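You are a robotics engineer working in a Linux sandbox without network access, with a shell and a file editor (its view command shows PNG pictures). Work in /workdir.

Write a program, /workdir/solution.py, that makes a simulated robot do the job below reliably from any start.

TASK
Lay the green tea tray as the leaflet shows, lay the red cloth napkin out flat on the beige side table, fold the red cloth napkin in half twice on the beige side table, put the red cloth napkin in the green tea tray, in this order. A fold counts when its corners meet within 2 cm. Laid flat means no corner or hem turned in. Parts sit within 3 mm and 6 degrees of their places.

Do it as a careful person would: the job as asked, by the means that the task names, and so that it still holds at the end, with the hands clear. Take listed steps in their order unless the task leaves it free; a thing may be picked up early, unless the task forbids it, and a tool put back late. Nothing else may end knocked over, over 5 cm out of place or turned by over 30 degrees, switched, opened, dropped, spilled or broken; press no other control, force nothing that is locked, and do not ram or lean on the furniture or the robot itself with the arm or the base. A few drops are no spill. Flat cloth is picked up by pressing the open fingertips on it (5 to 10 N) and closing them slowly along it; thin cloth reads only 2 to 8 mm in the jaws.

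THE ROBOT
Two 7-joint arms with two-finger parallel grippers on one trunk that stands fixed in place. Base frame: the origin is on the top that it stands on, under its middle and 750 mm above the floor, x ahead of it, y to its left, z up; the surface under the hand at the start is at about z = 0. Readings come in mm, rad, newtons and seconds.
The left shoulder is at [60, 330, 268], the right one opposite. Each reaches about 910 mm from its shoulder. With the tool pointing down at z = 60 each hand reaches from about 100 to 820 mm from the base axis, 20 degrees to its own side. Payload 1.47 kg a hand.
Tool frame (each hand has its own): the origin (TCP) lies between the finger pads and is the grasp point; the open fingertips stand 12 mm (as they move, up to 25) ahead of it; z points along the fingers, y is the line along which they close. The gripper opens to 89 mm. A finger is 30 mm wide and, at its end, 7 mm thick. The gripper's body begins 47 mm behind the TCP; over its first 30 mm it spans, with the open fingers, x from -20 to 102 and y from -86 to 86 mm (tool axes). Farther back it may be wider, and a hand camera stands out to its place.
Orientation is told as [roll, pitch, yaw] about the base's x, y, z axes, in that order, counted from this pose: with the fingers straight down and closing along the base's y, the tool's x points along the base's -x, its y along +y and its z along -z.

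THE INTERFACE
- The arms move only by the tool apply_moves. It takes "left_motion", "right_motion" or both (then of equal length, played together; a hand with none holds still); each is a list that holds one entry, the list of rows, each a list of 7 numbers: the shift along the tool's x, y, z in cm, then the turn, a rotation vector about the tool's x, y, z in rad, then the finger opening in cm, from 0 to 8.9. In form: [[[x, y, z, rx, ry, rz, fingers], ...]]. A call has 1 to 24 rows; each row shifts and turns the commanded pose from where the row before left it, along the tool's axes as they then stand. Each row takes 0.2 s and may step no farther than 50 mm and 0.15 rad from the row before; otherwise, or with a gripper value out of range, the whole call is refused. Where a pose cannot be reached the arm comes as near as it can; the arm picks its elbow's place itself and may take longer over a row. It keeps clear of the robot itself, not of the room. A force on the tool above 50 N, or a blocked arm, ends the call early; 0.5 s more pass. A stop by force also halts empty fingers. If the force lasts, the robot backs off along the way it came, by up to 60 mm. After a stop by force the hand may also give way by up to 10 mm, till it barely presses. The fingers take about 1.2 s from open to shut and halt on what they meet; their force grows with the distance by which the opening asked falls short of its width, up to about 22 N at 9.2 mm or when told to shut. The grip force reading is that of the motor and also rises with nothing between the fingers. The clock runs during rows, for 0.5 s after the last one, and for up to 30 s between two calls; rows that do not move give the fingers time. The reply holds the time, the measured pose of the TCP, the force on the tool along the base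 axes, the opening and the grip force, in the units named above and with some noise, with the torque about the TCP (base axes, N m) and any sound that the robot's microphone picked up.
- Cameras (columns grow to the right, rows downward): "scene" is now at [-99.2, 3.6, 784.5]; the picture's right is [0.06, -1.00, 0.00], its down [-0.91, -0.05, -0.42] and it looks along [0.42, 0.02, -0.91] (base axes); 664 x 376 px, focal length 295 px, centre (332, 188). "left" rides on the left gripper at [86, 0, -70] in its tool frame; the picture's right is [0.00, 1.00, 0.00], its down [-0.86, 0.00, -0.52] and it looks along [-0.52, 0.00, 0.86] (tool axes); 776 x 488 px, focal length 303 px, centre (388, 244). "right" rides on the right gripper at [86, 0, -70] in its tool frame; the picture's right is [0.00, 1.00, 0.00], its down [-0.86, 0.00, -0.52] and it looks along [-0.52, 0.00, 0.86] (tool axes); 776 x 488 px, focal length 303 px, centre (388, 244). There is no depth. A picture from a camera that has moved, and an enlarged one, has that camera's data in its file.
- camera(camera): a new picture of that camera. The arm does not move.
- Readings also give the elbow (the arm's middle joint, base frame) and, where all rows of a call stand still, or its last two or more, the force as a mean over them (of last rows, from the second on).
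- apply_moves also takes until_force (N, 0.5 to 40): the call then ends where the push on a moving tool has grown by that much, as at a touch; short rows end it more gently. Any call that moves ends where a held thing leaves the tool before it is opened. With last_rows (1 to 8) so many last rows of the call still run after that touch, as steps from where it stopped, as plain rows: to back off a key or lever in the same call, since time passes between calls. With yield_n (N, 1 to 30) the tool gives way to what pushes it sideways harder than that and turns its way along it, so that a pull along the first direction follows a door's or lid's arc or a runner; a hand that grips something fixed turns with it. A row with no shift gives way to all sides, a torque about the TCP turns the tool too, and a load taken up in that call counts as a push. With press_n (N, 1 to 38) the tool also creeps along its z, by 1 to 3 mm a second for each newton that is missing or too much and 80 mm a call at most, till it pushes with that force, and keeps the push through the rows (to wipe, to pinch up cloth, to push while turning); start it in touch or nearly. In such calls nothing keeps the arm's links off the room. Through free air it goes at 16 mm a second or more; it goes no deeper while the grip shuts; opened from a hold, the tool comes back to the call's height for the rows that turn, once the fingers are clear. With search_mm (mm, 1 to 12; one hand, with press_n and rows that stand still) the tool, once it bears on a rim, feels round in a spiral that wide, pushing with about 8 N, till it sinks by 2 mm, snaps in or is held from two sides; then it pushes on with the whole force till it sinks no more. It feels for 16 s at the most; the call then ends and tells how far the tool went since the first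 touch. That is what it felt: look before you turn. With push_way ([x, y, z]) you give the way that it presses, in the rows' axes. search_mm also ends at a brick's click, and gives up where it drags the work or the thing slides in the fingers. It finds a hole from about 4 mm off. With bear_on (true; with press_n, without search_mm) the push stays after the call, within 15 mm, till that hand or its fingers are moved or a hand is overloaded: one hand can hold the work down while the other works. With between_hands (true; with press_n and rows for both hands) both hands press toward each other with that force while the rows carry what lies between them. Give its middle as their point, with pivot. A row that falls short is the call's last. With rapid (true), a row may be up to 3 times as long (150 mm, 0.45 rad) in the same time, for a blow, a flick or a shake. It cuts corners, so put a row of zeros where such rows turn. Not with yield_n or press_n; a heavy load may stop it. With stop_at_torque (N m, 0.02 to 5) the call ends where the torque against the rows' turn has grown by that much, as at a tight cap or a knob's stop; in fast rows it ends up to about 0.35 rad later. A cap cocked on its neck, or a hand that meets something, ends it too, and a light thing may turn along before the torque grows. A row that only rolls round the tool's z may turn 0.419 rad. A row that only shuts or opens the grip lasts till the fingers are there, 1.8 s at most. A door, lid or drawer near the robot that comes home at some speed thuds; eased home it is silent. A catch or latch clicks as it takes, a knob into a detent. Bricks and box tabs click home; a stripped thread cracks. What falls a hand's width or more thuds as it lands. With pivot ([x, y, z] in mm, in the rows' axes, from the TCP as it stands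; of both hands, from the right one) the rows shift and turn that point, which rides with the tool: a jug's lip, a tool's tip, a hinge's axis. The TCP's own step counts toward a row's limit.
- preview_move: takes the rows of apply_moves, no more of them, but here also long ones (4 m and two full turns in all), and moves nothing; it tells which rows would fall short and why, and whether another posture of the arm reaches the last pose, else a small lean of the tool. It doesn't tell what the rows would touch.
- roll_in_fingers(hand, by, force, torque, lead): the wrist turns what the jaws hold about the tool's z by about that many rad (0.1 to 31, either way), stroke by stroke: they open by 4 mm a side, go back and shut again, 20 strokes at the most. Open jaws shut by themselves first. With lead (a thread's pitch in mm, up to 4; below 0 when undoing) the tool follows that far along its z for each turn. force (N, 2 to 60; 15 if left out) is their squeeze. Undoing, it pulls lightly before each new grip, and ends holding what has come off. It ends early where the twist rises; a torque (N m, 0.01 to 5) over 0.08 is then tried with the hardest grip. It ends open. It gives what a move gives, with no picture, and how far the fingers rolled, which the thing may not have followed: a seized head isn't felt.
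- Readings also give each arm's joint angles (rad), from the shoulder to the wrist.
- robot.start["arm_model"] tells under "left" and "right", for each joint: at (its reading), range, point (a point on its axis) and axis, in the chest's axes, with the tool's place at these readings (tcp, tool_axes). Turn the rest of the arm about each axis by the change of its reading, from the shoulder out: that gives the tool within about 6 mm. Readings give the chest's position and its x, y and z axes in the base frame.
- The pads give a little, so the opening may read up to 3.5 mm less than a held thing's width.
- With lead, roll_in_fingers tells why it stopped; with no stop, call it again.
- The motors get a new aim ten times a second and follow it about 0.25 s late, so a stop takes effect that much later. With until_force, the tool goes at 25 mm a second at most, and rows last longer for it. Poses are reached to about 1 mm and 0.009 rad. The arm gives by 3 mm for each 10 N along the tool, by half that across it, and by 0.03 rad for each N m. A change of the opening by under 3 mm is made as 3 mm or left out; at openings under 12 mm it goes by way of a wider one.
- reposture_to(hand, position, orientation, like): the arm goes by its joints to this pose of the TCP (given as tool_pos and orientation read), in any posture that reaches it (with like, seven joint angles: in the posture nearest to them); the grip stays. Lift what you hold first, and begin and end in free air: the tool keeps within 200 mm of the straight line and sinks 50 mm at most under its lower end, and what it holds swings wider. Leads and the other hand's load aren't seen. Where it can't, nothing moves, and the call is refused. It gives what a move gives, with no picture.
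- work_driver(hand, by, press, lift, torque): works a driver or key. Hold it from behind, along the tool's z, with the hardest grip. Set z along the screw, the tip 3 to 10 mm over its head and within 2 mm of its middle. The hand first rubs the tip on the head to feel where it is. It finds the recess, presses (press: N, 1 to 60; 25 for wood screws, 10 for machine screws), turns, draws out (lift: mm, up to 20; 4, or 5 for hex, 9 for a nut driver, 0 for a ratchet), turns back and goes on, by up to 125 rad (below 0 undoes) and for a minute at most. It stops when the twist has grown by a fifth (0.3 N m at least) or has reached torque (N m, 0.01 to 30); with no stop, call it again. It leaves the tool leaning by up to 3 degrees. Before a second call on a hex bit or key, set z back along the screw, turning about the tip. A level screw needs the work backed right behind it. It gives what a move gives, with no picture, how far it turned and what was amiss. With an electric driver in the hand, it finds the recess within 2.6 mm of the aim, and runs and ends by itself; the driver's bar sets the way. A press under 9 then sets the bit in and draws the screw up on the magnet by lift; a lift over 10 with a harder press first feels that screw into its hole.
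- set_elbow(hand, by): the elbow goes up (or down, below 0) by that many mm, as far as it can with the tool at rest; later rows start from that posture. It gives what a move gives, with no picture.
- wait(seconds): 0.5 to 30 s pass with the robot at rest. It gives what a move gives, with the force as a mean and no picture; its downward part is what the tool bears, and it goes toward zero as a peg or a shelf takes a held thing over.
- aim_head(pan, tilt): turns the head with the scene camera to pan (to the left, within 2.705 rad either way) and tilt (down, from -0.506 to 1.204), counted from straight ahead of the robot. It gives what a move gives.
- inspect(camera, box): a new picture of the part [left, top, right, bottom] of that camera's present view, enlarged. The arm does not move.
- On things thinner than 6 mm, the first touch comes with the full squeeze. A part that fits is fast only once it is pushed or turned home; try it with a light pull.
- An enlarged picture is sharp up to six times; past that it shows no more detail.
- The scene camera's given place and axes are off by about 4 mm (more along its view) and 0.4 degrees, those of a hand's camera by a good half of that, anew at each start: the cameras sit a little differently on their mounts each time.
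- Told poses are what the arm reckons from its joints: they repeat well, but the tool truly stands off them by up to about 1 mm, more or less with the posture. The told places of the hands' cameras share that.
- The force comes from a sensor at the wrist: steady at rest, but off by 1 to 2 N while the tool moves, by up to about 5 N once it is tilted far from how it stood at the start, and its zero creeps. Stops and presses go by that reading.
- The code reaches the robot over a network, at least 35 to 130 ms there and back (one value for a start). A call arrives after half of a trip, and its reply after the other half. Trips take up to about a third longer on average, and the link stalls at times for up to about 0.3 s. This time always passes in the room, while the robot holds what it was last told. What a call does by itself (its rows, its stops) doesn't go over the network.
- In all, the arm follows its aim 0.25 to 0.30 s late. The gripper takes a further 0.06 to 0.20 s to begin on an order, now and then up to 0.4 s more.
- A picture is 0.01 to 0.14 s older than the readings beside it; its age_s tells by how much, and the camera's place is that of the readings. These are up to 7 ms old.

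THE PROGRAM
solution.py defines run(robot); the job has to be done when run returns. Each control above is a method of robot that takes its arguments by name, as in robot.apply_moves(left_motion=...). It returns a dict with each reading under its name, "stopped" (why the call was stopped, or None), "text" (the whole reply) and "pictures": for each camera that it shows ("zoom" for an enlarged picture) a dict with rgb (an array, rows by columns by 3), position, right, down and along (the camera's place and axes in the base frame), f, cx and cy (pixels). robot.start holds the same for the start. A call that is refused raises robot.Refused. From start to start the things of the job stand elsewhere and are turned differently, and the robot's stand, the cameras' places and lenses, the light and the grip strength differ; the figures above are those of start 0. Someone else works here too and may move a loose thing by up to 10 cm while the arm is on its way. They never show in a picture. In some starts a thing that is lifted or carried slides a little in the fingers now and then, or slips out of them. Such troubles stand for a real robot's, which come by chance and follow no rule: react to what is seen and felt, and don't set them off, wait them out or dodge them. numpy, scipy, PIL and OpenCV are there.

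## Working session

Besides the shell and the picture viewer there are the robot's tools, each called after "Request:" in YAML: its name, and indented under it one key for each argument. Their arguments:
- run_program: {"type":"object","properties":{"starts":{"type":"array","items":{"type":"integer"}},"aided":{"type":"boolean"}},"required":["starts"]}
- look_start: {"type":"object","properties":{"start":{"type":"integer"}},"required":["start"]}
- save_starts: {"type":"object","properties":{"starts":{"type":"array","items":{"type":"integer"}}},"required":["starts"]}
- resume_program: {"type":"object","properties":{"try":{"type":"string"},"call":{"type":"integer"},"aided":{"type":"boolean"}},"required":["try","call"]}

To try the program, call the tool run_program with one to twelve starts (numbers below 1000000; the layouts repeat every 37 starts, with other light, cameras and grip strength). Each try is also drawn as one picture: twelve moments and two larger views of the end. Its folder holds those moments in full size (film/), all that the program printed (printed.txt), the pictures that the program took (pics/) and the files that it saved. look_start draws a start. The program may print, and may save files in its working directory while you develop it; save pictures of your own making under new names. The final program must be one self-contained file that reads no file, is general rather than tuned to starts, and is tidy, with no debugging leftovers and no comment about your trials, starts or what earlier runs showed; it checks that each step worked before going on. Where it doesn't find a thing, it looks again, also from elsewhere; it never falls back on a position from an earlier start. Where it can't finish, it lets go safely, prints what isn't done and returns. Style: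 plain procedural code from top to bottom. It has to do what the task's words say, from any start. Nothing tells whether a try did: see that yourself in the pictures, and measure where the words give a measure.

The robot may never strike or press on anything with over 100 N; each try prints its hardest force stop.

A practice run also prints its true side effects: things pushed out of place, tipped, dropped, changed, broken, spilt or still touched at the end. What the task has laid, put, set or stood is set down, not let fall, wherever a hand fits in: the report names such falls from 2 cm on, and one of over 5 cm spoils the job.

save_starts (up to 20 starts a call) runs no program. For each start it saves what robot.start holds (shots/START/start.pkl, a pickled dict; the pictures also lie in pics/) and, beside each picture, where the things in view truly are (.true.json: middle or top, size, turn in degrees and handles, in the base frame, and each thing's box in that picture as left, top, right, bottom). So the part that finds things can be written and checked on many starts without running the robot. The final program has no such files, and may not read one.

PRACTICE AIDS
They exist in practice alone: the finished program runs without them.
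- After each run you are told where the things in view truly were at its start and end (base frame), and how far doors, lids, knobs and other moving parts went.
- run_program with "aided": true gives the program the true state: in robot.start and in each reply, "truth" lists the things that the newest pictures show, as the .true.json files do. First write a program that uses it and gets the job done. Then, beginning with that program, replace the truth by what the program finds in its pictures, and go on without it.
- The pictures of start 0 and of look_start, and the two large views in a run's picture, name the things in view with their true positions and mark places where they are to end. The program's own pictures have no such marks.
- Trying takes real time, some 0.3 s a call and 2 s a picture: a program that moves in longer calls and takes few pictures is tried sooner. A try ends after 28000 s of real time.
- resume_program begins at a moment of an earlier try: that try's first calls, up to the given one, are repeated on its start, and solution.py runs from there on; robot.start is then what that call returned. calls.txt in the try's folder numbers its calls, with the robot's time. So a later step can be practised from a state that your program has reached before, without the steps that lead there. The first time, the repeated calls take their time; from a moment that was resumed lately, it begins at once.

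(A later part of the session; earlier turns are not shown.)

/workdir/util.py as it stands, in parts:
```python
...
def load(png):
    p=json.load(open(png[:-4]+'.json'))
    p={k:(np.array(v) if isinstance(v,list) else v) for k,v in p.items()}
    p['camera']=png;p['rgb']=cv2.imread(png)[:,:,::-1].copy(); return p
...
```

View /workdir/v/a.png

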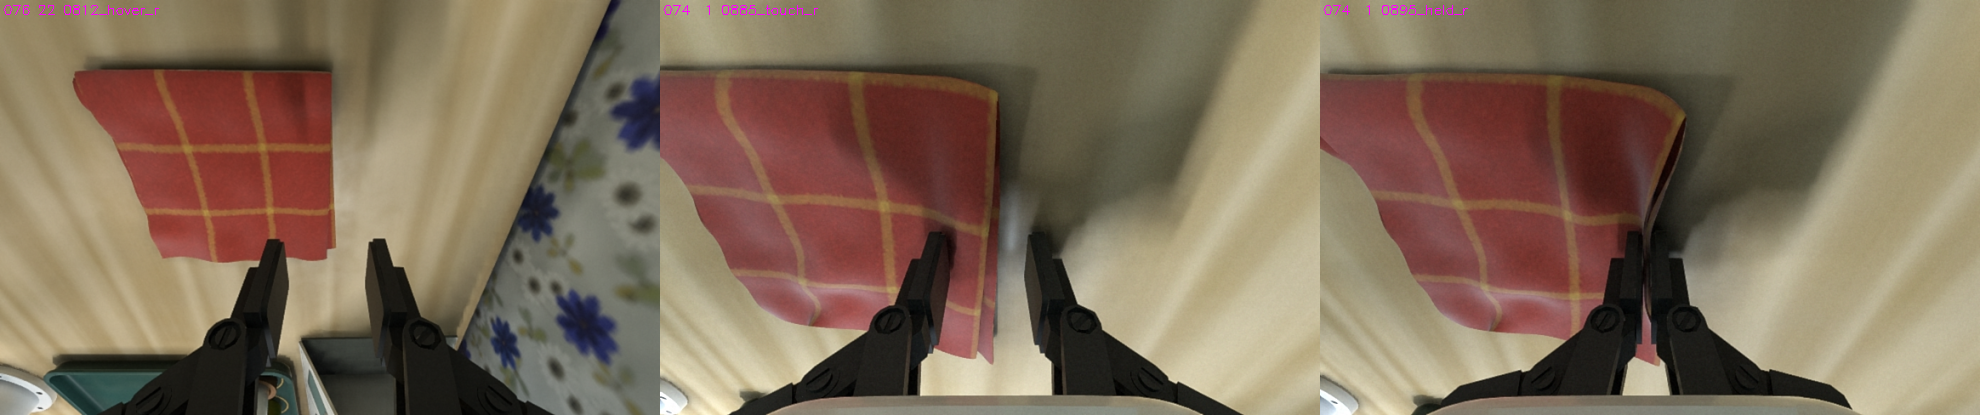

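```bash
cd /workdir; cat t28.py; python3 t28.py 076 | cut -c1-200; grep -h "TRAY DONE" runs/076*/log.txt | tr '\n' ';'
```

```text
exec(open('/workdir/mock.py').read())
import warnings; warnings.simplefilter('ignore')
def flaws(d):
    sh=d['shape']; sh={**sh,'patch':sh['patch'].astype('f'),'stripes':sh['stripes'].astype('f')}
    t=[t for t in d['truth'] if 'napkin' in t['name']][0]; c=np.array(t['own_corners'])
    runs=[0]*4
    for h in hems_of(sh):
        for p in h['points']:
            k=np.argmin([abs(np.cross(unit(c[(i+1)%4,:2]-c[i,:2]),p-c[i,:2])) for i in range(4)]); runs[k]+=3
    return t['lies_open'],runs,c
for dd in sorted(glob.glob(f'/workdir/runs/{sys.argv[1]}_start*')):
    s=dd.split('start')[-1]; log=open(dd+'/log.txt').read().split('\n')
    views=sorted(glob.glob(dd+'/*_view.pkl')); T=[int(os.path.basename(v)[:4]) for v in views]
    for n,l in enumerate(log):
        if 'SPREAD_BY_HEM' in l:
            t=int(l.split()[0]); i=int(np.argmin(abs(np.array(T)-t)))
            if i+1>=len(views): continue
            a,b=(flaws(pickle.load(open(views[k],'rb'))) for k in (i,i+1))
            P=np.array([[float(x) for x in m] for m in re.findall(r'array\(\[ *([-\d.]+), *([-\d.]+) *\]',l)]); c=a[2]
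            k=int(np.argmin([np.linalg.norm((c[j,:2]+c[(j+1)%4,:2])/2-P.mean(0)) for j in range(4)]))
            lane=re.search(r'\] ([-\d.]+) \(([\d.]+)',log[n+1]); taut=[x for x in log[n:n+12] if ' taut ' in x and 'span' in x]
            e=np.roll(b[2],-k,0); D=lambda i,j:int(np.linalg.norm(e[i,:2]-e[j,:2]))
            print(s,t,'held',k,''.join(w[:2] for w in re.findall(r"'(\w+)'",l)),lane and (lane.group(1),int(float(lane.group(2)))),taut and [int(float(x)) for x in taut[0].split()[2::2]],a[0],np.roll(a[1],-k),'->',b[0],np.roll(b[1],-k),'z',e[:,2].astype(int),'d',[D(0,1),D(1,2),D(2,3),D(3,0)])
15 579 held 1 coco ('-0.78', 370) [211, 231] 0.82 [270 225   3 228] -> 0.96 [237 279 279 195] z [ 3  1  1 20] d [299, 317, 307, 281]
15 640 held 2 coco ('-0.78', 370) [197, 236] 0.96 [279 279 195 237] -> 0.89 [210  48 258 261] z [ 1  1 16  8] d [246, 292, 299, 299]
15 698 held 1 coco ('2.36', 370) [194, 225] 0.89 [261 210  48 258] -> 0.95 [246 261 237 228] z [ 8  1 11 17] d [299, 279, 278, 293]
15 754 held 3 cohe ('0.78', 370) [183, 211] 0.95 [237 228 246 261] -> 0.89 [198 243 252  45] z [14  5  6  4] d [263, 305, 299, 255]
15 818 held 3 cohe ('0.78', 370) [175, 202] 0.89 [198 243 252  45] -> 0.81 [ 93 252 222  90] z [7 1 7 1] d [245, 307, 239, 240]
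15 874 held 0 coco ('2.36', 370) [199, 229] 0.81 [252 222  90  93] -> 0.9 [171 246 183 189] z [7 6 1 7] d [300, 292, 260, 252]
15 928 held 2 heco ('0.78', 370) [175, 209] 0.9 [183 189 171 246] -> 0.93 [132 171 264 252] z [2 5 5 7] d [277, 257, 305, 299]
15 980 held 1 coco ('0.78', 370) [194, 228] 0.93 [252 132 171 264] -> 0.91 [ 69 210 258 180] z [1 1 1 5] d [274, 283, 285, 288]
15 1047 held 3 heco ('2.36', 370) [201, 227] 0.91 [258 180  69 210] -> 0.94 [249 243 258 246] z [2 3 2 1] d [275, 304, 290, 277]
17 590 held 3 heco ('2.74', 303) [176, 199] 0.54 [ 93 219   9  21] -> 0.82 [258 237  72 249] z [1 1 1 1] d [302, 279, 233, 306]
17 643 held 3 coco ('2.74', 303) [193, 222] 0.82 [258 237  72 249] -> 0.91 [234 234 261 180] z [1 1 3 1] d [275, 270, 302, 287]
17 716 held 1 heco ('-0.2', 347) [209, 231] 0.91 [261 180 234 234] -> 0.96 [261 228 255 249] z [1 1 1 1] d [302, 301, 286, 287]
17 777 held 2 heco ('2.74', 303) [] 0.96 [228 255 249 261] -> 0.96 [237 252 255 258] z [1 1 1 1] d [295, 288, 296, 300]
17 822 held 1 heco ('-0.2', 347) [210, 233] 0.96 [258 237 252 255] -> 0.94 [213 207 255 255] z [1 1 1 1] d [255, 274, 295, 291]
17 881 held 3 cohe ('2.74', 303) [194, 229] 0.94 [255 255 213 207] -> 0.88 [186 246 252 189] z [4 1 1 1] d [232, 283, 292, 277]
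17 937 held 1 heco ('-0.2', 347) [210, 226] 0.88 [252 189 186 246] -> 0.97 [273 168 246 267] z [1 1 1 1] d [313, 296, 281, 305]
17 998 held 3 cohe ('2.74', 303) [194, 221] 0.97 [246 267 273 168] -> 0.91 [255 264 273 114] z [2 1 1 1] d [281, 305, 310, 285]
17 1055 held 1 coco ('-0.2', 347) [196, 228] 0.91 [273 114 255 264] -> 0.82 [216 261 225 228] z [1 1 9 1] d [207, 303, 258, 275]
19 656 held 1 coco ('-0.2', 370) [210, 237] 0.84 [258 246  51 186] -> 0.97 [243 267 273 228] z [1 3 3 1] d [279, 301, 307, 274]
19 727 held 3 coco ('2.74', 347) [195, 230] 0.97 [273 228 243 267] -> 0.98 [276 240 243 276] z [2 6 1 2] d [312, 279, 281, 313]
19 797 held 0 cohe ('2.74', 347) [194, 216] 0.98 [240 243 276 276] -> 0.86 [216  57 222 273] z [1 2 1 3] d [232, 255, 302, 311]
19 855 held 2 cohe ('-0.2', 370) [162, 195] 0.86 [222 273 216  57] -> 0.75 [207  36 171 150] z [1 1 1 1] d [228, 288, 233, 249]
19 908 held 1 cocl ('2.74', 347) [229, 240] 0.75 [150 207  36 171] -> 0.84 [ 24 117 264 213] z [5 1 1 1] d [260, 196, 298, 251]
19 971 held 3 cohe ('-0.2', 370) [194, 232] 0.84 [264 213  24 117] -> 0.94 [249 249 132 150] z [3 2 1 1] d [296, 280, 246, 222]
19 1041 held 3 cohe ('-0.2', 370) [] 0.94 [249 249 132 150] -> 0.9 [225 240 138   0] z [3 1 1 1] d [276, 276, 248, 224]
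21 540 held 0 coco ('-0.67', 325) [209, 214] 0.53 [216  72  36 105] -> 0.91 [270 204 180 222] z [2 3 1 5] d [308, 287, 252, 270]
21 605 held 1 coco ('-0.2', 325) [187, 212] 0.91 [204 180 222 270] -> 0.9 [195  18 246 216] z [3 2 3 3] d [283, 261, 275, 287]
21 668 held 3 heco ('2.59', 325) [153, 184] 0.9 [246 216 195  18] -> 0.77 [123 246 183  99] z [10  1  1  1] d [210, 278, 220, 193]
21 737 held 0 cohe ('2.36', 325) [193, 219] 0.77 [246 183  99 123] -> 0.88 [249  15 171 207] z [2 1 4 8] d [301, 273, 249, 248]
21 802 held 3 cohe ('-0.55', 325) [148, 186] 0.88 [207 249  15 171] -> 0.73 [ 60 198 204 147] z [12  1 12  2] d [141, 270, 274, 208]
21 864 held 1 cohe ('2.59', 325) [145, 177] 0.73 [204 147  60 198] -> 0.74 [156 147 192  18] z [9 1 1 1] d [233, 201, 242, 266]
21 924 held 2 clcl ('2.47', 325) [] 0.74 [147 192  18 156] -> 0.33 [ 0 33  0  0] z [10  1 16  9] d [181, 129, 301, 74]
22 499 held 0 coco ('-0.4', 325) [209, 222] 0.57 [ 78 258 192   9] -> 0.92 [273 279 105 258] z [ 4  2  1 22] d [307, 316, 275, 295]
22 558 held 0 coco ('0.0', 370) [211, 231] 0.92 [273 279 105 258] -> 0.94 [204 210 270 276] z [ 1  1  4 22] d [298, 283, 298, 305]
22 632 held 2 coco ('2.36', 370) [194, 227] 0.94 [270 276 204 210] -> 0.97 [267 273 270 273] z [ 1 18  1  1] d [297, 303, 308, 309]
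24 604 held 3 coco ('-0.55', 370) [194, 230] 0.77 [270 168 141 141] -> 0.96 [270 219 240 228] z [3 1 4 2] d [307, 300, 315, 290]
24 657 held 0 coco ('3.34', 370) [193, 223] 0.96 [219 240 228 270] -> 0.93 [204 267 255 243] z [1 9 1 7] d [300, 305, 304, 294]
26 527 held 0 coco ('-0.55', 370) [194, 228] 0.66 [270 183   9  96] -> 0.96 [273 219 276 273] z [ 2  1  4 13] d [313, 296, 309, 303]
26 1015 held 1 coco ('2.74', 370) [206, 231] 0.59 [  6  81 210 315] -> 0.94 [246 255 207 240] z [ 1  1 21  1] d [283, 305, 288, 266]
26 1066 held 1 heco ('0.0', 370) [194, 221] 0.94 [246 255 207 240] -> 0.97 [249 255 267 240] z [ 1  1 21  1] d [288, 302, 294, 279]
28 565 held 0 coco ('0.0', 370) [194, 213] 0.67 [252 129  27  99] -> 0.95 [276 186 249 270] z [1 1 6 7] d [314, 280, 309, 306]
28 634 held 2 coco ('3.14', 370) [193, 229] 0.95 [249 270 276 186] -> 0.95 [237 207 273 261] z [1 8 1 1] d [313, 291, 311, 304]
28 687 held 0 coco ('0.0', 370) [] 0.95 [273 261 237 207] -> 0.92 [243 201 243 210] z [1 1 1 8] d [283, 306, 312, 293]
28 740 held 2 coco ('2.74', 325) [194, 230] 0.92 [243 210 243 201] -> 0.87 [249 147 261 186] z [2 5 1 1] d [310, 251, 302, 301]
28 790 held 2 coco ('2.74', 325) [193, 230] 0.87 [249 147 261 186] -> 0.96 [249 234 270 267] z [1 7 1 2] d [313, 294, 311, 307]
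29 546 held 0 heco ('-0.78', 370) [177, 206] 0.75 [285 219  24  57] -> 0.77 [231 270 108  42] z [1 1 1 1] d [270, 307, 202, 223]
29 610 held 1 coco ('2.36', 370) [193, 227] 0.77 [270 108  42 231] -> 0.91 [174 261 252 207] z [1 1 3 1] d [220, 306, 304, 270]
29 666 held 2 heco ('-0.78', 370) [210, 233] 0.91 [261 252 207 174] -> 0.96 [273 264 234 261] z [1 2 1 1] d [314, 300, 273, 276]
29 733 held 3 coco ('2.36', 370) [193, 223] 0.96 [264 234 261 273] -> 0.81 [204  12 213   0] z [1 1 1 1] d [225, 275, 251, 295]
29 796 held 3 clco ('2.36', 370) [221, 238] 0.81 [204  12 213   0] -> 0.89 [243 264 159   0] z [1 1 1 1] d [268, 280, 256, 247]
29 861 held 0 cohe ('-0.78', 370) [177, 208] 0.89 [264 159   0 243] -> 0.95 [216 225 219 255] z [1 5 1 1] d [247, 264, 310, 298]
29 914 held 3 coco ('-0.78', 370) [192, 214] 0.95 [255 216 225 219] -> 0.84 [201  33 189 153] z [1 1 9 1] d [217, 271, 248, 290]
29 976 held 1 cohe ('2.36', 370) [162, 198] 0.84 [189 153 201  33] -> 0.8 [156   3 225  66] z [3 1 1 9] d [196, 298, 241, 270]
32 439 held 0 coco ('2.74', 370) [218, 235] 0.61 [216 129   3  99] -> 0.9 [207 273 273  51] z [1 4 1 1] d [308, 308, 308, 288]
32 497 held 2 coco ('-0.55', 370) [193, 229] 0.9 [273  51 207 273] -> 0.96 [261 171 273 273] z [1 1 1 4] d [299, 287, 305, 309]
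32 547 held 1 coco ('2.94', 370) [226, 234] 0.96 [273 261 171 273] -> 0.98 [282 273 270 273] z [3 1 1 1] d [315, 306, 306, 305]
33 502 held 3 coco ('-0.78', 370) [179, 206] 0.51 [159 153   9  21] -> 0.89 [198 198 210 180] z [11  1  1  1] d [269, 301, 304, 290]
33 557 held 0 coco ('2.36', 370) [222, 225] 0.89 [198 210 180 198] -> 0.92 [219 210 243 138] z [ 1  1  1 11] d [295, 296, 305, 276]
33 617 held 1 heco ('-0.67', 370) [161, 173] 0.92 [210 243 138 219] -> 0.78 [123 279 231 171] z [ 1  1 13  1] d [205, 307, 268, 247]
33 680 held 2 coco ('2.94', 370) [196, 234] 0.78 [279 231 171 123] -> 0.96 [258 261 258 210] z [1 6 1 1] d [310, 298, 294, 294]
33 740 held 0 cohe ('0.0', 370) [224, 231] 0.96 [258 210 258 261] -> 0.92 [273 270 237 144] z [1 1 1 4] d [309, 310, 310, 290]
33 810 held 0 coco ('-0.55', 370) [210, 233] 0.92 [273 270 237 144] -> 0.92 [114 222 246 207] z [1 1 1 5] d [301, 296, 311, 294]
33 882 held 2 coco ('2.59', 370) [199, 230] 0.92 [246 207 114 222] -> 0.91 [189  21 249 237] z [ 1 10  1  1] d [308, 258, 297, 302]
33 939 held 1 coco ('3.34', 370) [208, 226] 0.91 [237 189  21 249] -> 0.91 [240 108 282 252] z [ 1  1 11  1] d [312, 289, 313, 285]
33 998 held 0 coco ('-0.55', 370) [208, 234] 0.91 [252 240 108 282] -> 0.98 [267 276 273 276] z [1 1 1 3] d [304, 311, 308, 313]
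358 TRAY DONE 7.8;390 TRAY DONE 8.0;376 TRAY DONE 8.1;400 TRAY DONE 8.4;358 TRAY DONE 7.7;331 TRAY DONE 7.1;428 TRAY DONE 9.0;454 TRAY DONE 9.9;328 TRAY DONE 7.3;344 TRAY DONE 7.2;400 TRAY DONE 8.4;
```

```bash
cd /workdir; python3 t28.py 070 | cut -c1-200; grep -n "^SPREAD\|^FOLD\|^PRESS" runs/070_start0/solution.py; grep -n -A28 "^def spread_by_hem" runs/070_start0/solution.py
```

```text
0 527 held 1 coco ('3.44', 347) [209, 228] 0.72 [255 138  24 138] -> 0.96 [273 234 261 264] z [1 1 5 2] d [313, 308, 304, 302]
1 520 held 3 coco ('0.0', 370) [209, 212] 0.65 [231 204  21  66] -> 0.85 [189 267 225  21] z [2 2 1 2] d [308, 307, 300, 259]
1 583 held 1 heco ('2.48', 370) [162, 200] 0.85 [225  21 189 267] -> 0.89 [192  18 273 267] z [ 2 14  3  3] d [303, 267, 312, 307]
1 633 held 0 coco ('2.48', 370) [209, 229] 0.89 [267 192  18 273] -> 0.98 [270 225 270 273] z [2 1 1 2] d [310, 292, 307, 314]
1 691 held 2 coco ('-0.78', 370) [194, 229] 0.98 [270 273 270 225] -> 0.99 [276 270 273 270] z [1 2 1 6] d [315, 312, 311, 305]
10 461 held 3 heco ('0.0', 370) [178, 191] 0.61 [207 135  27  45] -> 0.85 [192 270 246  48] z [ 1  1  1 21] d [257, 308, 304, 251]
10 529 held 1 coco ('2.48', 370) [196, 230] 0.85 [246  48 192 270] -> 0.89 [258  36 210 258] z [1 1 1 1] d [306, 276, 262, 298]
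10 584 held 0 coco ('2.48', 370) [192, 222] 0.89 [258 258  36 210] -> 0.85 [201 192   6 189] z [1 1 1 1] d [258, 255, 275, 262]
10 646 held 0 coco ('2.48', 370) [145, 186] 0.85 [201 192   6 189] -> 0.82 [114 108 252 258] z [ 1  4  2 13] d [177, 285, 302, 292]
10 704 held 2 coco ('-0.78', 370) [190, 226] 0.82 [252 258 114 108] -> 0.97 [249 261 264 231] z [ 1 14  1  4] d [271, 297, 301, 289]
10 755 held 3 coco ('2.48', 370) [190, 223] 0.97 [261 264 231 249] -> 0.98 [273 261 270 255] z [13  1  3  1] d [305, 301, 302, 290]
10 820 held 1 heco ('-0.78', 370) [218, 241] 0.98 [270 255 273 261] -> 0.98 [243 264 273 255] z [ 1  1 13  1] d [296, 299, 305, 294]
10 880 held 3 coco ('2.48', 370) [193, 231] 0.98 [273 255 243 264] -> 0.98 [273 270 261 255] z [14  1  1  3] d [304, 302, 302, 296]
14 492 held 3 coco ('0.15', 370) [209, 230] 0.46 [252  51   0  39] -> 0.95 [273 270 276 270] z [3 1 1 1] d [305, 307, 310, 305]
14 909 held 3 coco ('3.14', 370) [208, 213] 0.53 [150  57  93  78] -> 0.96 [270 273 279 258] z [1 1 1 1] d [308, 308, 312, 291]
23 620 held 0 coco ('-0.15', 347) [194, 229] 0.6 [258  45  54 204] -> 0.93 [255 264 240 174] z [ 1  1  1 17] d [280, 301, 287, 279]
3 503 held 3 coco ('0.0', 370) [225, 229] 0.61 [252 165 114  60] -> 0.97 [273 264 258 270] z [ 4  1  5 15] d [313, 308, 298, 308]
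3 564 held 1 coco ('2.48', 370) [193, 221] 0.97 [258 270 273 264] -> 0.98 [273 270 276 258] z [3 1 5 1] d [315, 313, 316, 301]
3 615 held 2 coco ('-0.78', 370) [209, 230] 0.98 [270 276 258 273] -> 0.97 [267 225 264 273] z [1 3 1 3] d [312, 300, 307, 314]
3 690 held 0 coco ('2.48', 370) [193, 224] 0.97 [264 273 267 225] -> 0.96 [249 270 267 204] z [1 2 1 3] d [278, 311, 312, 302]
3 742 held 2 coco ('-0.78', 370) [210, 228] 0.96 [267 204 249 270] -> 0.97 [252 210 261 273] z [1 7 5 2] d [314, 294, 308, 312]
3 806 held 3 coco ('2.48', 370) [208, 216] 0.97 [210 261 273 252] -> 0.98 [198 267 273 234] z [3 1 1 1] d [294, 310, 315, 310]
3 874 held 1 coco ('-0.78', 370) [210, 232] 0.98 [273 234 198 267] -> 0.41 [ 27 129  24  42] z [1 1 5 7] d [170, 268, 69, 123]
30 470 held 3 heco ('0.0', 370) [181, 216] 0.58 [234 234  30  24] -> 0.75 [213 171  81 144] z [1 1 1 1] d [239, 305, 254, 215]
30 550 held 3 cohe ('0.66', 370) [160, 191] 0.75 [213 171  81 144] -> 0.8 [198 165 207  81] z [12  1  1  1] d [250, 306, 289, 195]
30 611 held 0 coco ('-0.78', 370) [195, 227] 0.8 [165 207  81 198] -> 0.94 [246 261 234 243] z [ 1  1  1 12] d [287, 295, 293, 266]
30 664 held 2 coco ('2.48', 370) [193, 222] 0.94 [234 243 246 261] -> 0.92 [264 264 252  48] z [1 9 1 1] d [281, 301, 284, 273]
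30 718 held 2 cohe ('2.48', 370) [209, 237] 0.92 [264 264 252  48] -> 0.94 [231 261 273 186] z [4 9 1 1] d [265, 299, 304, 290]
30 778 held 0 coco ('-0.78', 370) [193, 226] 0.94 [273 186 231 261] -> 0.95 [264 168 240 270] z [1 1 1 9] d [300, 281, 272, 302]
30 834 held 3 coco ('-0.78', 370) [211, 229] 0.95 [270 264 168 240] -> 0.98 [276 267 267 267] z [9 1 1 1] d [311, 306, 303, 306]
36 527 held 0 coco ('0.15', 370) [182, 199] 0.49 [141  42  21 177] -> 0.85 [252 120  39 186] z [ 1 22  1  3] d [289, 217, 264, 297]
36 580 held 3 coco ('0.78', 347) [184, 220] 0.85 [186 252 120  39] -> 0.84 [168 252 177 138] z [ 3  1 22  1] d [303, 292, 178, 280]
36 633 held 0 cohe ('0.78', 347) [193, 225] 0.84 [252 177 138 168] -> 0.89 [180  75 273 261] z [ 1 10  5  2] d [275, 267, 307, 305]
36 698 held 2 coco ('2.48', 325) [210, 230] 0.89 [273 261 180  75] -> 0.92 [279 264 228 105] z [ 1  7  1 11] d [314, 301, 270, 276]
36 772 held 2 coco ('2.36', 325) [194, 235] 0.92 [279 264 228 105] -> 0.92 [261 219 243  84] z [ 2  2  1 13] d [309, 292, 278, 282]
36 831 held 0 cohe ('0.78', 347) [191, 221] 0.92 [243  84 261 219] -> 0.92 [186  93 276 258] z [1 8 1 7] d [292, 264, 309, 303]
4 604 held 2 coco ('2.69', 370) [225, 227] 0.84 [270 213   0 198] -> 0.94 [240 273 279 132] z [ 1 10  1 17] d [260, 306, 309, 294]
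4 662 held 0 coco ('-0.66', 370) [210, 235] 0.94 [279 132 240 273] -> 0.91 [261   0 273 276] z [ 1  4  1 11] d [306, 281, 307, 309]
4 714 held 2 cohe ('2.48', 370) [225, 243] 0.91 [273 276 261   0] -> 0.98 [279 276 261  75] z [1 9 1 3] d [313, 307, 305, 291]
4 776 held 0 cohe ('-0.66', 370) [221, 236] 0.98 [261  75 279 276] -> 0.97 [270  27 273 279] z [1 1 1 9] d [307, 295, 310, 311]
4 846 held 2 coco ('2.48', 370) [208, 232] 0.97 [273 279 270  27] -> 0.96 [279 273 270 210] z [1 8 1 1] d [310, 305, 308, 299]
6 651 held 3 coco ('0.0', 370) [225, 222] 0.49 [252  60  36  39] -> 0.96 [270 261 264 270] z [3 1 1 2] d [308, 298, 308, 308]
7 472 held 0 cohe ('0.0', 370) [145, 178] 0.42 [156 165  24  45] -> 0.46 [129  54 171  48] z [ 1  1 16  1] d [200, 234, 187, 229]
7 656 held 1 heco ('3.14', 370) [177, 197] 0.92 [204 204 204 246] -> 0.85 [216 168 246   0] z [12  1  2  1] d [256, 295, 270, 275]
7 706 held 3 heco ('-0.78', 370) [193, 219] 0.85 [246   0 216 168] -> 0.84 [216   6 222  81] z [ 1  1 13  1] d [246, 283, 253, 284]
7 759 held 3 heco ('-0.66', 370) [198, 215] 0.84 [216   6 222  81] -> 0.81 [222  12 225   0] z [ 1  1 13  1] d [238, 285, 253, 276]
7 816 held 1 hehe ('2.36', 370) [177, 214] 0.81 [225   0 222  12] -> 0.81 [189   0 243   0] z [5 1 3 3] d [221, 300, 247, 281]
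9 478 held 2 heco ('2.69', 370) [] 0.4 [189  15   0   0] -> 0.42 [144  18  90   0] z [8 7 1 1] d [292, 231, 187, 178]
9 839 held 0 cohe ('2.69', 370) [176, 196] 0.51 [ 51  87 132 111] -> 0.84 [264  60   0 255] z [1 2 1 6] d [293, 293, 211, 291]
33:PRESS = 7.0
36:SPREAD = ((370, 308), (325, 274), (190, 148), (60, 26), (0, 7))
38:FOLD = ((260, 178), (215, 148), (130, 110), (50, 45), (20, 22), (0, 20))
1452:def spread_by_hem(shape, grips):
1453-    """Lift the napkin by a hem that lies straight, and lay it down again with its body trailing.
1454-
1455-    From the second time on it is laid aslant, so that the hems at its sides can be taken next.
1456-    """
1457-    span = np.linalg.norm(grips["left"]["p"] - grips["right"]["p"])
1458-    ready = ready_hands(shape, grips, span / 2 - 8, 44.0, (0.66, 0.78) if now["held"] else (0, 0.15, 0.3, 0.45))
1459-    if ready is None:
1460-        return
1461-    lane, spots, holds = ready
1462-    if pinch(spots, 44.0, 12.0, 17.0).min() < 1.3:
1463-        return unpinch(HANDS, 44.0, 20.0)
1464-    now.update(folds=[], creases=[])
1465-    middle, way, half = held_line({h: holds[h][0] for h in HANDS}, lane)
1466-    if not bear(holds, lifting(middle, way, half, lane, half), 35.0):
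1467-        return give_up_hold(HANDS)
1468-    half = stretch(span + 30) / 2 - 3
1469-    note("taut", 2 * half + 6, "span", span)
1470-    film("taut")
1471-    if not bear(holds, landing(lane, half)):
1472-        return give_up_hold(HANDS)
1473-    now["held"] = [w + lane[1] - way for w in now["held"]] + [lane[1]]
1474-    unpinch(HANDS, 44.0, 24.0)
1475-    now["napkin"] = lane[0] - 140 * heading(lane[1])
1476-
1477-
1478-def rate_pair(shape, hemmed, left, right):
1479-    """How promising it is to spread the napkin by two grips, the least distance for the hands, and the way to do it."""
1480-    span, (way, _) = np.linalg.norm(left["p"] - right["p"]), facing(shape, left["p"], right["p"])
```

```bash
cd /workdir; python3 - <<'E'
import json,glob
for s in range(37):
    f=glob.glob(f'shots/{s}/pics/*scene.true.json') or glob.glob(f'shots/{s}/**/*scene*true.json',recursive=True)
    if not f: continue
    T=json.load(open(f[0]))
    T=T if isinstance(T,list) else T.get('things',T)
    tray=[t for t in T if 'tray' in t['name'] and 'centre' in t][0]['centre']
    out=[]
    for t in T:
        n=t['name'].split()[-1]
        if n in('pot','lid','holder','beaker','napkin'): out.append(f"{n[0]}({t['centre'][0]:.0f},{t['centre'][1]-tray[1]:.0f})")
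    print(s,[round(x) for x in tray[:2]],' '.join(out))
E
cat src/tray.py | sed -n 1,331p
```

```text
# ---------------------------------------------------------------- the tea things

def find_table_and_tray():
    """Look round with the head; returns about where the tray is."""
    extents, tray = [], None
    for pan, tilt in ((0.0, 1.1), (0.35, 1.0), (-0.35, 1.0), (-0.6, 1.15)):
        call("aim_head", pan=pan, tilt=tilt)
        table, spot = table_and_tray(picture("scene"))
        extents += list(table or [])
        tray = spot if tray is None else tray
        if extents and tray is not None and np.ptp(extents, axis=0)[1] > 750:
            break
    if not extents or tray is None:
        raise RuntimeError("the table and the tray were not found")
    now["table"] = np.min(extents, 0), np.max(extents, 0)
    return tray


def find_row(near):
    """Find the rings with the right hand's camera, and correct that camera by views from both ends of the row."""
    views, rows = [], []
    rise("right", 170.0)
    for yaw, shift, z in ((1.3, (-20, 0), 170), (-1.3, (-20, 0), 170), (-0.9, (-100, 40), 260), (0.9, (-100, -40), 260)):
        near = rows[0][:2] if rows else near
        spot = at(near + shift, z)
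        travel("right", spot, easy_yaw("right", spot, yaw))
        pic = picture("right")
        row = find_rings(pic, near)
        if row is not None:
            views.append(remounted(pic, -now["mount"].get("right", np.zeros(6))))
            rows.append(row)
            now["row"] = row
        if len(views) >= 2:
            mount, row, misfit = calibrate(views, rows)
            note("calibrated", mount, row, misfit)
            if misfit < 0.35:
                now["mount"]["right"], now["row"] = mount, row
                break
    if not rows:
        raise RuntimeError("the tray's rings were not found")


def on_tray(xy, margin=0.0):
    """Whether points lie within the tray's outline, widened by a margin."""
    x, y, way = now["row"]
    d = np.asarray(xy)[..., :2] - [x, y]
    return (abs(d @ heading(way) + RING_AHEAD) < TRAY[0] + margin) & (abs(d @ heading(way + np.pi / 2)) < TRAY[1] + margin)


def wanted(kind):
    return [k for k, _ in SETTING].count(kind) - [p["kind"] for p in now["laid"]].count(kind)


def notice(pic):
    """Bring the list of parts that are yet to be laid up to date; returns those seen in this picture."""
    lo, hi = now["table"]
    near = pic["position"][:2]
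    span = 1.6 * pic["position"][2]
    lo, hi = np.maximum([60, lo[1]], near - span), np.minimum(hi, near + span)
    seen = [p for p in find_parts(pic, PARTS, lo, hi) if all(np.linalg.norm(p["foot"][:2] - q["foot"][:2]) > 50 for q in now["laid"])]
    seen = [p for p in seen if p["score"] > 0.6 and (p["foot"][0] < now["row"][0] + 50 or p["foot"][1] > now["row"][1] + 140)]
    for p in seen:
        if on_tray(p["foot"]):
            p["foot"] = fit_rims(pic, PARTS[p["kind"]]["rims"], at(p["foot"], TRAY_FLOOR))[0]
    unseen = [p for p in now["parts"] if all(np.linalg.norm(p["foot"] - q["foot"]) > 40 for q in seen)]
    unseen.sort(key=lambda p: -np.linalg.norm(project(pic, p["foot"]) - [pic["cx"], pic["cy"] - 60]))
    now["parts"] = [p for kind in PARTS for p in [q for q in seen + unseen if q["kind"] == kind][:wanted(kind)]]
    grid = mesh(lo, hi, 12.0, 20.0)
    values, visible = sample(pic, grid, tints(pic))
    red = grid[visible & (values[..., 1] > 0.5)][:, :2]
    hidden = [xy for xy in now["cloth"] if not sample(pic, at(xy, 20.0)[None])[1][0]]
    now["cloth"] = hidden + list(red)
    return seen


def survey(kind=None):
    """Look over the table until the parts that are still wanted, or one of the given kind, are known."""
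    hi, row = now["table"][1], now["row"]
    for hand, spot, wish in (("left", (hi[0] - 300, hi[1] - 210, 370), 0.0), ("left", (hi[0] - 300, hi[1] - 420, 370), 0.0),
                             ("left", (hi[0] - 330, hi[1] - 300, 370), -1.6), ("left", (hi[0] - 330, hi[1] - 300, 370), 1.6),
                             ("right", (row[0] - 110, row[1] + 250, 330), 1.2), ("right", (row[0] - 110, row[1], 300), 1.2)):
        take_turn(hand)
        rise(hand, HOVER)
        travel(hand, np.array(spot), easy_yaw(hand, spot, wish), grip=OPEN)
        notice(picture(hand))
        kinds = [p["kind"] for p in now["parts"]]
        if kind in kinds or all(kinds.count(k) == wanted(k) for k in PARTS):
            return True
    return False


def holds(hand, kind):
    return abs(width(hand) - PARTS[kind]["width"]) < 5


def take(hand, kind, foot, yaw, gap, lift=22.0):
    """From above a part: go down round it, grip it and lift it a little. Returns where its foot is in the tool's axes."""
    shape = PARTS[kind]
    z = foot[2] + shape["tips"] + tips_ahead(shape["width"])
    move({hand: [{"p": at(foot, position(hand)[2]), "yaw": yaw, "grip": gap}, {"p": at(foot, foot[2] + shape["height"] + 32)}]})
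    blocked = go(hand, p=at(foot, z), step=5, options={"until_force": 6.0})["stopped"]
    if not blocked:
        offset = attitude(hand).T @ (foot - position(hand))
        go(hand, grip=shape["width"] + 3.0)
        go(hand, grip=max(shape["width"] - 12.0, 0.0))
        if holds(hand, kind):
            go(hand, p=position(hand) + [0, 0, lift], step=12)
        if holds(hand, kind):
            return offset * [1, 0, 1]
    note("take failed", blocked, width(hand))
    let_go(hand, gap)
    return None


def let_go(hand, gap):
    go(hand, grip=gap)
    p = position(hand)
    move({hand: [{"p": p + [0, 0, 20], "step": 10}, {"p": at(p, max(HOVER, p[2] + 60))}]})


def pick(hand, part):
    """Pick up a part after looking again from right above it. Returns its foot in the tool's axes, or None.

    Close to a wall the hand leans away from it, and only moves the part into the open.
    """
    kind, things = part["kind"], obstacles(but=part)
    gap = min(PARTS[kind]["width"] + 22.0, OPEN)
    grasp = part["foot"] + [0, 0, PARTS[kind]["tips"] + tips_ahead(gap)]
    take_turn(hand)
    tilt, yaw = 0.0, roomy_yaw(hand, grasp, gap, things)
    if room(grasp, yaw, gap, things[things[:, 3] > 500]) < 18:
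        tilt, yaw = max((tilt, yaw), (0.3, roomy_yaw(hand, grasp, gap, things, 0.3)), key=lambda c: room(grasp, c[1], gap, things, c[0]) + 10 * c[0])
    if room(grasp, yaw, gap, things, tilt) < 2:
        gap = PARTS[kind]["width"] + 9.0
    rise(hand, HOVER)
    travel(hand, at(grasp, HOVER), yaw, then=[{"p": grasp}], lean=lean_to(yaw, -tilt), grip=OPEN)
    seen = [p for p in notice(picture(hand)) if p["kind"] == kind and np.linalg.norm(p["foot"] - part["foot"]) < 15]
    now["parts"] = [p for p in now["parts"] if p is not part and not any(p is q for q in seen)]
    if not seen:
        return None
    check(kind, seen[0]["foot"], (tilt, room(at(seen[0]["foot"], grasp[2]), yaw, gap, obstacles(), tilt)))
    offset = take(hand, kind, seen[0]["foot"], yaw, gap)
    if offset is None:
        notice(picture(hand))
    elif tilt:
        return move_off_wall(hand, kind, offset, gap)
    return offset


def move_off_wall(hand, kind, offset, gap):
    """Stand a held part down again a little way from the wall, without turning the hand."""
    foot, yaw, things = at(position(hand) + attitude(hand) @ offset, 0.0), yaw_and_lean(hand)[0], obstacles()
    grasp = position(hand) - [0, 0, 22]

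    def merit(shift):
        free = min(room(grasp + k * shift, yaw, gap, things[things[:, 3] < 500], 0.3) for k in (0.5, 1.0))
        alone = (np.linalg.norm(things[:, :2] - (foot + shift)[:2], axis=1) - things[:, 2]).min()
        return min(free, 12) + min(alone, 55) + min(*(now["table"][1] - (foot + shift)[:2]), 110) - 0.05 * np.linalg.norm(shift)

    shift = max((s for s in mesh((-100, -90), (1, 91), 10.0, 0.0).reshape(-1, 3) if turnable(hand, grasp + s, yaw, 0.25)), key=merit)
    go(hand, p=position(hand) + shift, step=20)
    if holds(hand, kind) and set_down(hand, kind, offset, foot + shift) is not None:
        now["parts"].append({"kind": kind, "foot": foot + shift, "score": 1.0})
        return let_go(hand, gap)
    look_for_lost(hand)


def carry(hand, kind, offset, xy, yaw, height):
    """Carry a part to a point, no higher than the things along the way ask for. Returns whether it is still held."""
    here, things = position(hand), obstacles()
    things = things[things[:, 3] < 100]
    line = np.vstack([np.linspace(a, b, 20) for a, b in pairs([s[:2] for s in plan(hand, route(hand, at(xy, here[2]), yaw))])])
    near = np.linalg.norm(things[:, None, :2] - line, axis=-1).min(1) - things[:, 2]
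    under = max(np.max(things[near < 75, 3], initial=0.0), np.max(things[near < 140, 3], initial=0.0) - offset[2] - 42)
    z = max(under + 18, height) + offset[2]
    go(hand, p=at(here, z), step=25)
    if holds(hand, kind):
        travel(hand, at(xy, z), yaw)
    return holds(hand, kind)


def set_down(hand, kind, offset, foot):
    """Lower a held part until it stands at foot. Returns how far above that it met something (None: it is gone)."""
    p = foot - attitude(hand) @ offset
    go(hand, p=p + [0, 0, 4], step=4, options={"until_force": 4.0})
    if not now["reply"]["stopped"]:
        go(hand, p=p - [0, 0, 6], step=1.0, options={"until_force": 3.0})
    return position(hand)[2] - p[2] if holds(hand, kind) else None


def look_for_lost(hand):
    """After a part has left the fingers: look at where it was."""
    note("LOST", position(hand))
    go(hand, p=at(position(hand), HOVER + 60), grip=OPEN)
    notice(picture(hand))


def stand_aside(hand, kind, offset):
    """Stand a held part on a free spot that both hands reach."""
    things, row = obstacles(), now["row"]
    best = np.array([390.0, max(row[1] + 280, -60.0)])
    spots = mesh(best - [90, 50], best + [110, 130], 20.0, 0.0).reshape(-1, 3)
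    spots = [s for s in spots if max(reach(h, s) for h in HANDS) < REACH - 30]
    spot = max(spots, key=lambda s: min((np.linalg.norm(things[:, :2] - s[:2], axis=1) - things[:, 2]).min(), 140) - 0.05 * np.linalg.norm(s[:2] - best))
    yaw = roomy_yaw(hand, at(spot, offset[2]), OPEN, things)
    if carry(hand, kind, offset, spot[:2], yaw, 22.0 if hand == "left" else 38.0):
        go(hand, p=at(spot, offset[2] + 18), step=20)
        if set_down(hand, kind, offset, spot) is not None:
            now["parts"].append({"kind": kind, "foot": spot, "score": 1.0})
            return let_go(hand, min(PARTS[kind]["width"] + 22.0, OPEN))
    look_for_lost(hand)


def fetch(kind):
    """Get a part of this kind into the right hand; returns its foot in the tool's axes."""
    for _ in range(10):
        part = min((p for p in now["parts"] if p["kind"] == kind), key=lambda p: reach("right", p["foot"]), default=None)
        if part is None:
            if not survey(kind):
                raise RuntimeError(f"no upright {kind} was found")
            continue
        hand = "right" if part["foot"][1] < now["row"][1] + 470 and reach("right", part["foot"]) < REACH else "left"
        offset = pick(hand, part)
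        if offset is not None and hand == "right":
            return offset
        if offset is not None:
            stand_aside("left", kind, offset)
    raise RuntimeError(f"the {kind} could not be picked up")


def ring_yaw(ring):
    """The fingers close across the row, and the camera is on the side away from the pot."""
    return now["row"][2] + (np.pi / 2 if ring == 0 else -np.pi / 2)


def seat(kind, ring):
    """Where a part's foot belongs: on its ring, or between that and the middle of the part under it."""
    under = [p["off"] for p in now["laid"] if p["ring"] == ring and p["kind"] == PARTS[kind].get("on")]
    return ring_feet(now["row"])[ring] + at(0.7 * under[0] if under else (0, 0), PARTS[kind]["seat"])


def seat_held(kind, foot, offset):
    """From above its place, set the right hand's part down there; if it does not go home, stand it aside."""
    top = foot - attitude("right") @ offset + [0, 0, PARTS[kind]["sink"] + 5]
    move({"right": [{"p": at(top, position("right")[2]), "step": 30}, {"p": top, "step": 15}]})
    high = set_down("right", kind, offset, foot) if holds("right", kind) else None
    note("set down", kind, high, force("right"))
    if high is None:
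        look_for_lost("right")
    elif high > (2.2 if "on" in PARTS[kind] else 9.0):
        go("right", p=top + [0, 0, 10], step=10)
        stand_aside("right", kind, offset + [0, 0, 2])
    else:
        let_go("right", PARTS[kind]["width"] + 7.0)
        return True
    return False


def place(kind, ring, offset):
    """Carry the right hand's part to its place, if the tray still lies as it did. Returns whether it was let go there."""
    front = ring_feet(now["row"])[ring][:2] - 100 * heading(now["row"][2])
    if not carry("right", kind, offset, front, ring_yaw(ring), 40.0):
        look_for_lost("right")
        return False
    pic = picture("right")
    fits = [(*fit_rims(pic, RING, foot), foot) for foot in ring_feet(now["row"])]
    note("front", [(seen[:2] - foot[:2], round(share, 2)) for seen, share, foot in fits])
    if not any(share > 0.35 and np.linalg.norm(seen - foot) < 3 for seen, share, foot in fits):
        stand_aside("right", kind, offset)
        look_at_tray_again()
        return False
    rise("right", seat(kind, ring)[2] + PARTS[kind]["sink"] + 15 + offset[2])
    return seat_held(kind, seat(kind, ring), offset)


def look_at_tray_again():
    park("right")
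    find_row(find_table_and_tray() + RING_AHEAD * heading(0.0))
    for part in now["laid"]:
        part["foot"] = at(ring_feet(now["row"])[part["ring"]], part["foot"][2])


def sight(kind, ring):
    """From above a ring: the foot of the part on it, and how far that is off the ring's middle; None if it is not there."""
    for _ in range(2):
        foot, yaw = seat(kind, ring), ring_yaw(ring)
        travel("right", at(foot - 45 * tool(yaw)[:, 0], HOVER + 15), yaw)
        pic = picture("right")
        middle, share = fit_rims(pic, RING, ring_feet(now["row"])[ring])
        if share > 0.3:
            seen = find_near(pic, kind, foot, 22.0)
            note("sight", kind, (middle - ring_feet(now["row"])[ring])[:2], share, seen if seen is None else (seen - middle)[:2])
            check(kind, ring_feet(now["row"])[ring], "vs ring")
            now["row"][:2] += (middle - ring_feet(now["row"])[ring])[:2]
            return None if seen is None else (seen, (seen - middle)[:2])
        look_at_tray_again()
    return None


def true_up(kind, ring):
    """Measure a part against its ring, and take and set it again while it is off. Returns how far off it stays."""
    for allowed in (1.6, 1.8, 2.1, 2.6):
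        seen = sight(kind, ring)
        if seen is None:
            notice(picture("right"))
            return None
        foot, off = seen
        if np.linalg.norm(off) < allowed:
            return off
        offset = take("right", kind, foot, ring_yaw(ring), PARTS[kind]["width"] + 9.0, PARTS[kind]["sink"] + 5)
        if offset is not None and not seat_held(kind, seat(kind, ring), offset):
            return None
    raise RuntimeError(f"the {kind} does not sit on its place")


def lay(kind, ring):
    for _ in range(6):
        off = true_up(kind, ring) if place(kind, ring, fetch(kind)) else None
        if off is not None:
            return now["laid"].append({"kind": kind, "ring": ring, "foot": seat(kind, ring), "off": off})
    raise RuntimeError(f"the {kind} could not be set on its place")


def lay_tray():
    for hand in HANDS:
        straighten(hand)
    find_row(find_table_and_tray() + RING_AHEAD * heading(0.0))
    survey()
    for kind, ring in SETTING:
        lay(kind, ring)Traceback (most recent call last):
  File "<stdin>", line 7, in <module>
IndexError: list index out of range
```

```bash
cd /workdir; cat runs/076_start16/log.txt | cut -c1-220 | grep -v elbow | head -70; cat runs/076_start16/printed.txt | tail -5; python3 - <<'E'
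import json,glob
f=glob.glob('shots/3/**/*scene*true.json',recursive=True)[0]
T=json.load(open(f)); print(type(T)); print(str(T)[:1500])
E
```

```text
17 calibrated [ 0.35 -1.66  1.15 -0.01 -0.   -0.  ] [ 480.34 -434.6    -0.  ] 0.12
25   true pot [432.04 114.25   0.  ] err [1.04 2.25] [0.0, 48.0] tilt 0 (0.0, np.float64(48.95389044429231))
49   true pot [378.49 -69.16   0.  ] err [-0.51  0.84] [0.0, 48.0] tilt 0 (0.0, np.float64(100.0))
61 front [(array([-3.63,  0.86]), np.float64(0.17)), (array([-3.85,  1.36]), np.float64(0.24)), (array([ 3.59, -0.97]), np.float64(0.11))]
89 calibrated [ 0.52 -1.34  1.03 -0.01 -0.   -0.  ] [ 467.72 -588.4    -0.  ] 0.12
95   true pot [383.97 -68.29   0.  ] err [1.97 2.71] [0.0, 48.0] tilt 0 (0.0, np.float64(100.0))
114   true pot [381.42 -68.2    0.  ] err [1.42 1.8 ] [0.0, 48.0] tilt 0 (0.0, np.float64(100.0))
132   true pot [379.97 -67.82   0.  ] err [1.97 2.18] [0.0, 48.0] tilt 0 (0.0, np.float64(100.0))
150   true pot [380.82 -67.45   0.  ] err [1.82 1.55] [0.0, 48.0] tilt 0 (0.0, np.float64(100.0))
168   true pot [380.67 -67.29   0.  ] err [1.67 1.71] [0.0, 48.0] tilt 0 (0.0, np.float64(100.0))
187   true pot [380.39 -67.46   0.  ] err [1.39 2.54] [0.0, 48.0] tilt 0 (0.0, np.float64(100.0))
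205   true pot [381.09 -68.05   0.  ] err [2.09 1.95] [0.0, 48.0] tilt 0 (0.0, np.float64(100.0))
224   true pot [380.91 -67.75   0.  ] err [1.91 2.25] [0.0, 48.0] tilt 0 (0.0, np.float64(100.0))
242   true pot [380.47 -67.05   0.  ] err [1.47 1.95] [0.0, 48.0] tilt 0 (0.0, np.float64(100.0))
263   true pot [381.17 -67.73   0.  ] err [2.17 2.27] [0.0, 48.0] tilt 0 (0.0, np.float64(100.0))
280 END 5.8
FAILED the pot could not be picked up
<class 'dict'>
{'time_s': 0.0, 'things': [{'name': 'wooden cup holder', 'centre': [420.0, 326.0, 8.0], 'size': [60.0, 60.0, 15.0], 'yaw': -90.0, 'tilt': 0, 'foot_top_z': [0.0, 15.0], 'box': [210, 156, 229, 172]}, {'name': 'white tea beaker', 'centre': [513.0, 412.0, 38.0], 'size': [56.0, 55.0, 76.0], 'yaw': -37.0, 'tilt': 0, 'foot_top_z': [0.0, 76.0], 'box': [180, 129, 204, 152]}, {'name': 'wooden cup holder', 'centre': [458.0, 159.0, 8.0], 'size': [60.0, 60.0, 15.0], 'yaw': 95.0, 'tilt': 0, 'foot_top_z': [0.0, 15.0], 'box': [256, 142, 273, 157]}, {'name': 'white tea beaker', 'centre': [545.0, 295.0, 38.0], 'size': [56.0, 55.0, 76.0], 'yaw': 124.0, 'tilt': 0, 'foot_top_z': [0.0, 76.0], 'box': [214, 118, 235, 141]}, {'name': 'brass sugar pot', 'centre': [661.0, 332.0, 24.0], 'size': [54.0, 54.0, 48.0], 'yaw': -120.0, 'tilt': 0, 'foot_top_z': [0.0, 48.0], 'box': [209, 103, 227, 120]}, {'name': 'sugar pot lid', 'centre': [572.0, 170.0, 15.0], 'size': [56.0, 56.0, 30.0], 'yaw': 52.0, 'tilt': 0, 'foot_top_z': [0.0, 30.0], 'box': [254, 121, 268, 132]}, {'name': 'red cloth napkin', 'centre': [306.0, 229.0, 22.0], 'corners': [[338.0, 119.0, 1.0], [361.0, 159.0, 1.0], [222.0, 349.0, 15.0], [208.0, 325.0, 22.0]], 'top_z': 56.0, 'own_corners': [[339.0, 237.0, 1.0], [338.0, 119.0, 1.0], [362.0, 224.0, 40.0], [222.0, 349.0, 15.0]], 'lies_open': 0.2,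 'box': [210, 168, 277, 218]}, {'name': 'beige side table', 'top': [347.0, -104.0, 0.0], 'size': [1180.0, 780.0], 'yaw': -90.0}, {'name': 'tea tray', 'top': 
```

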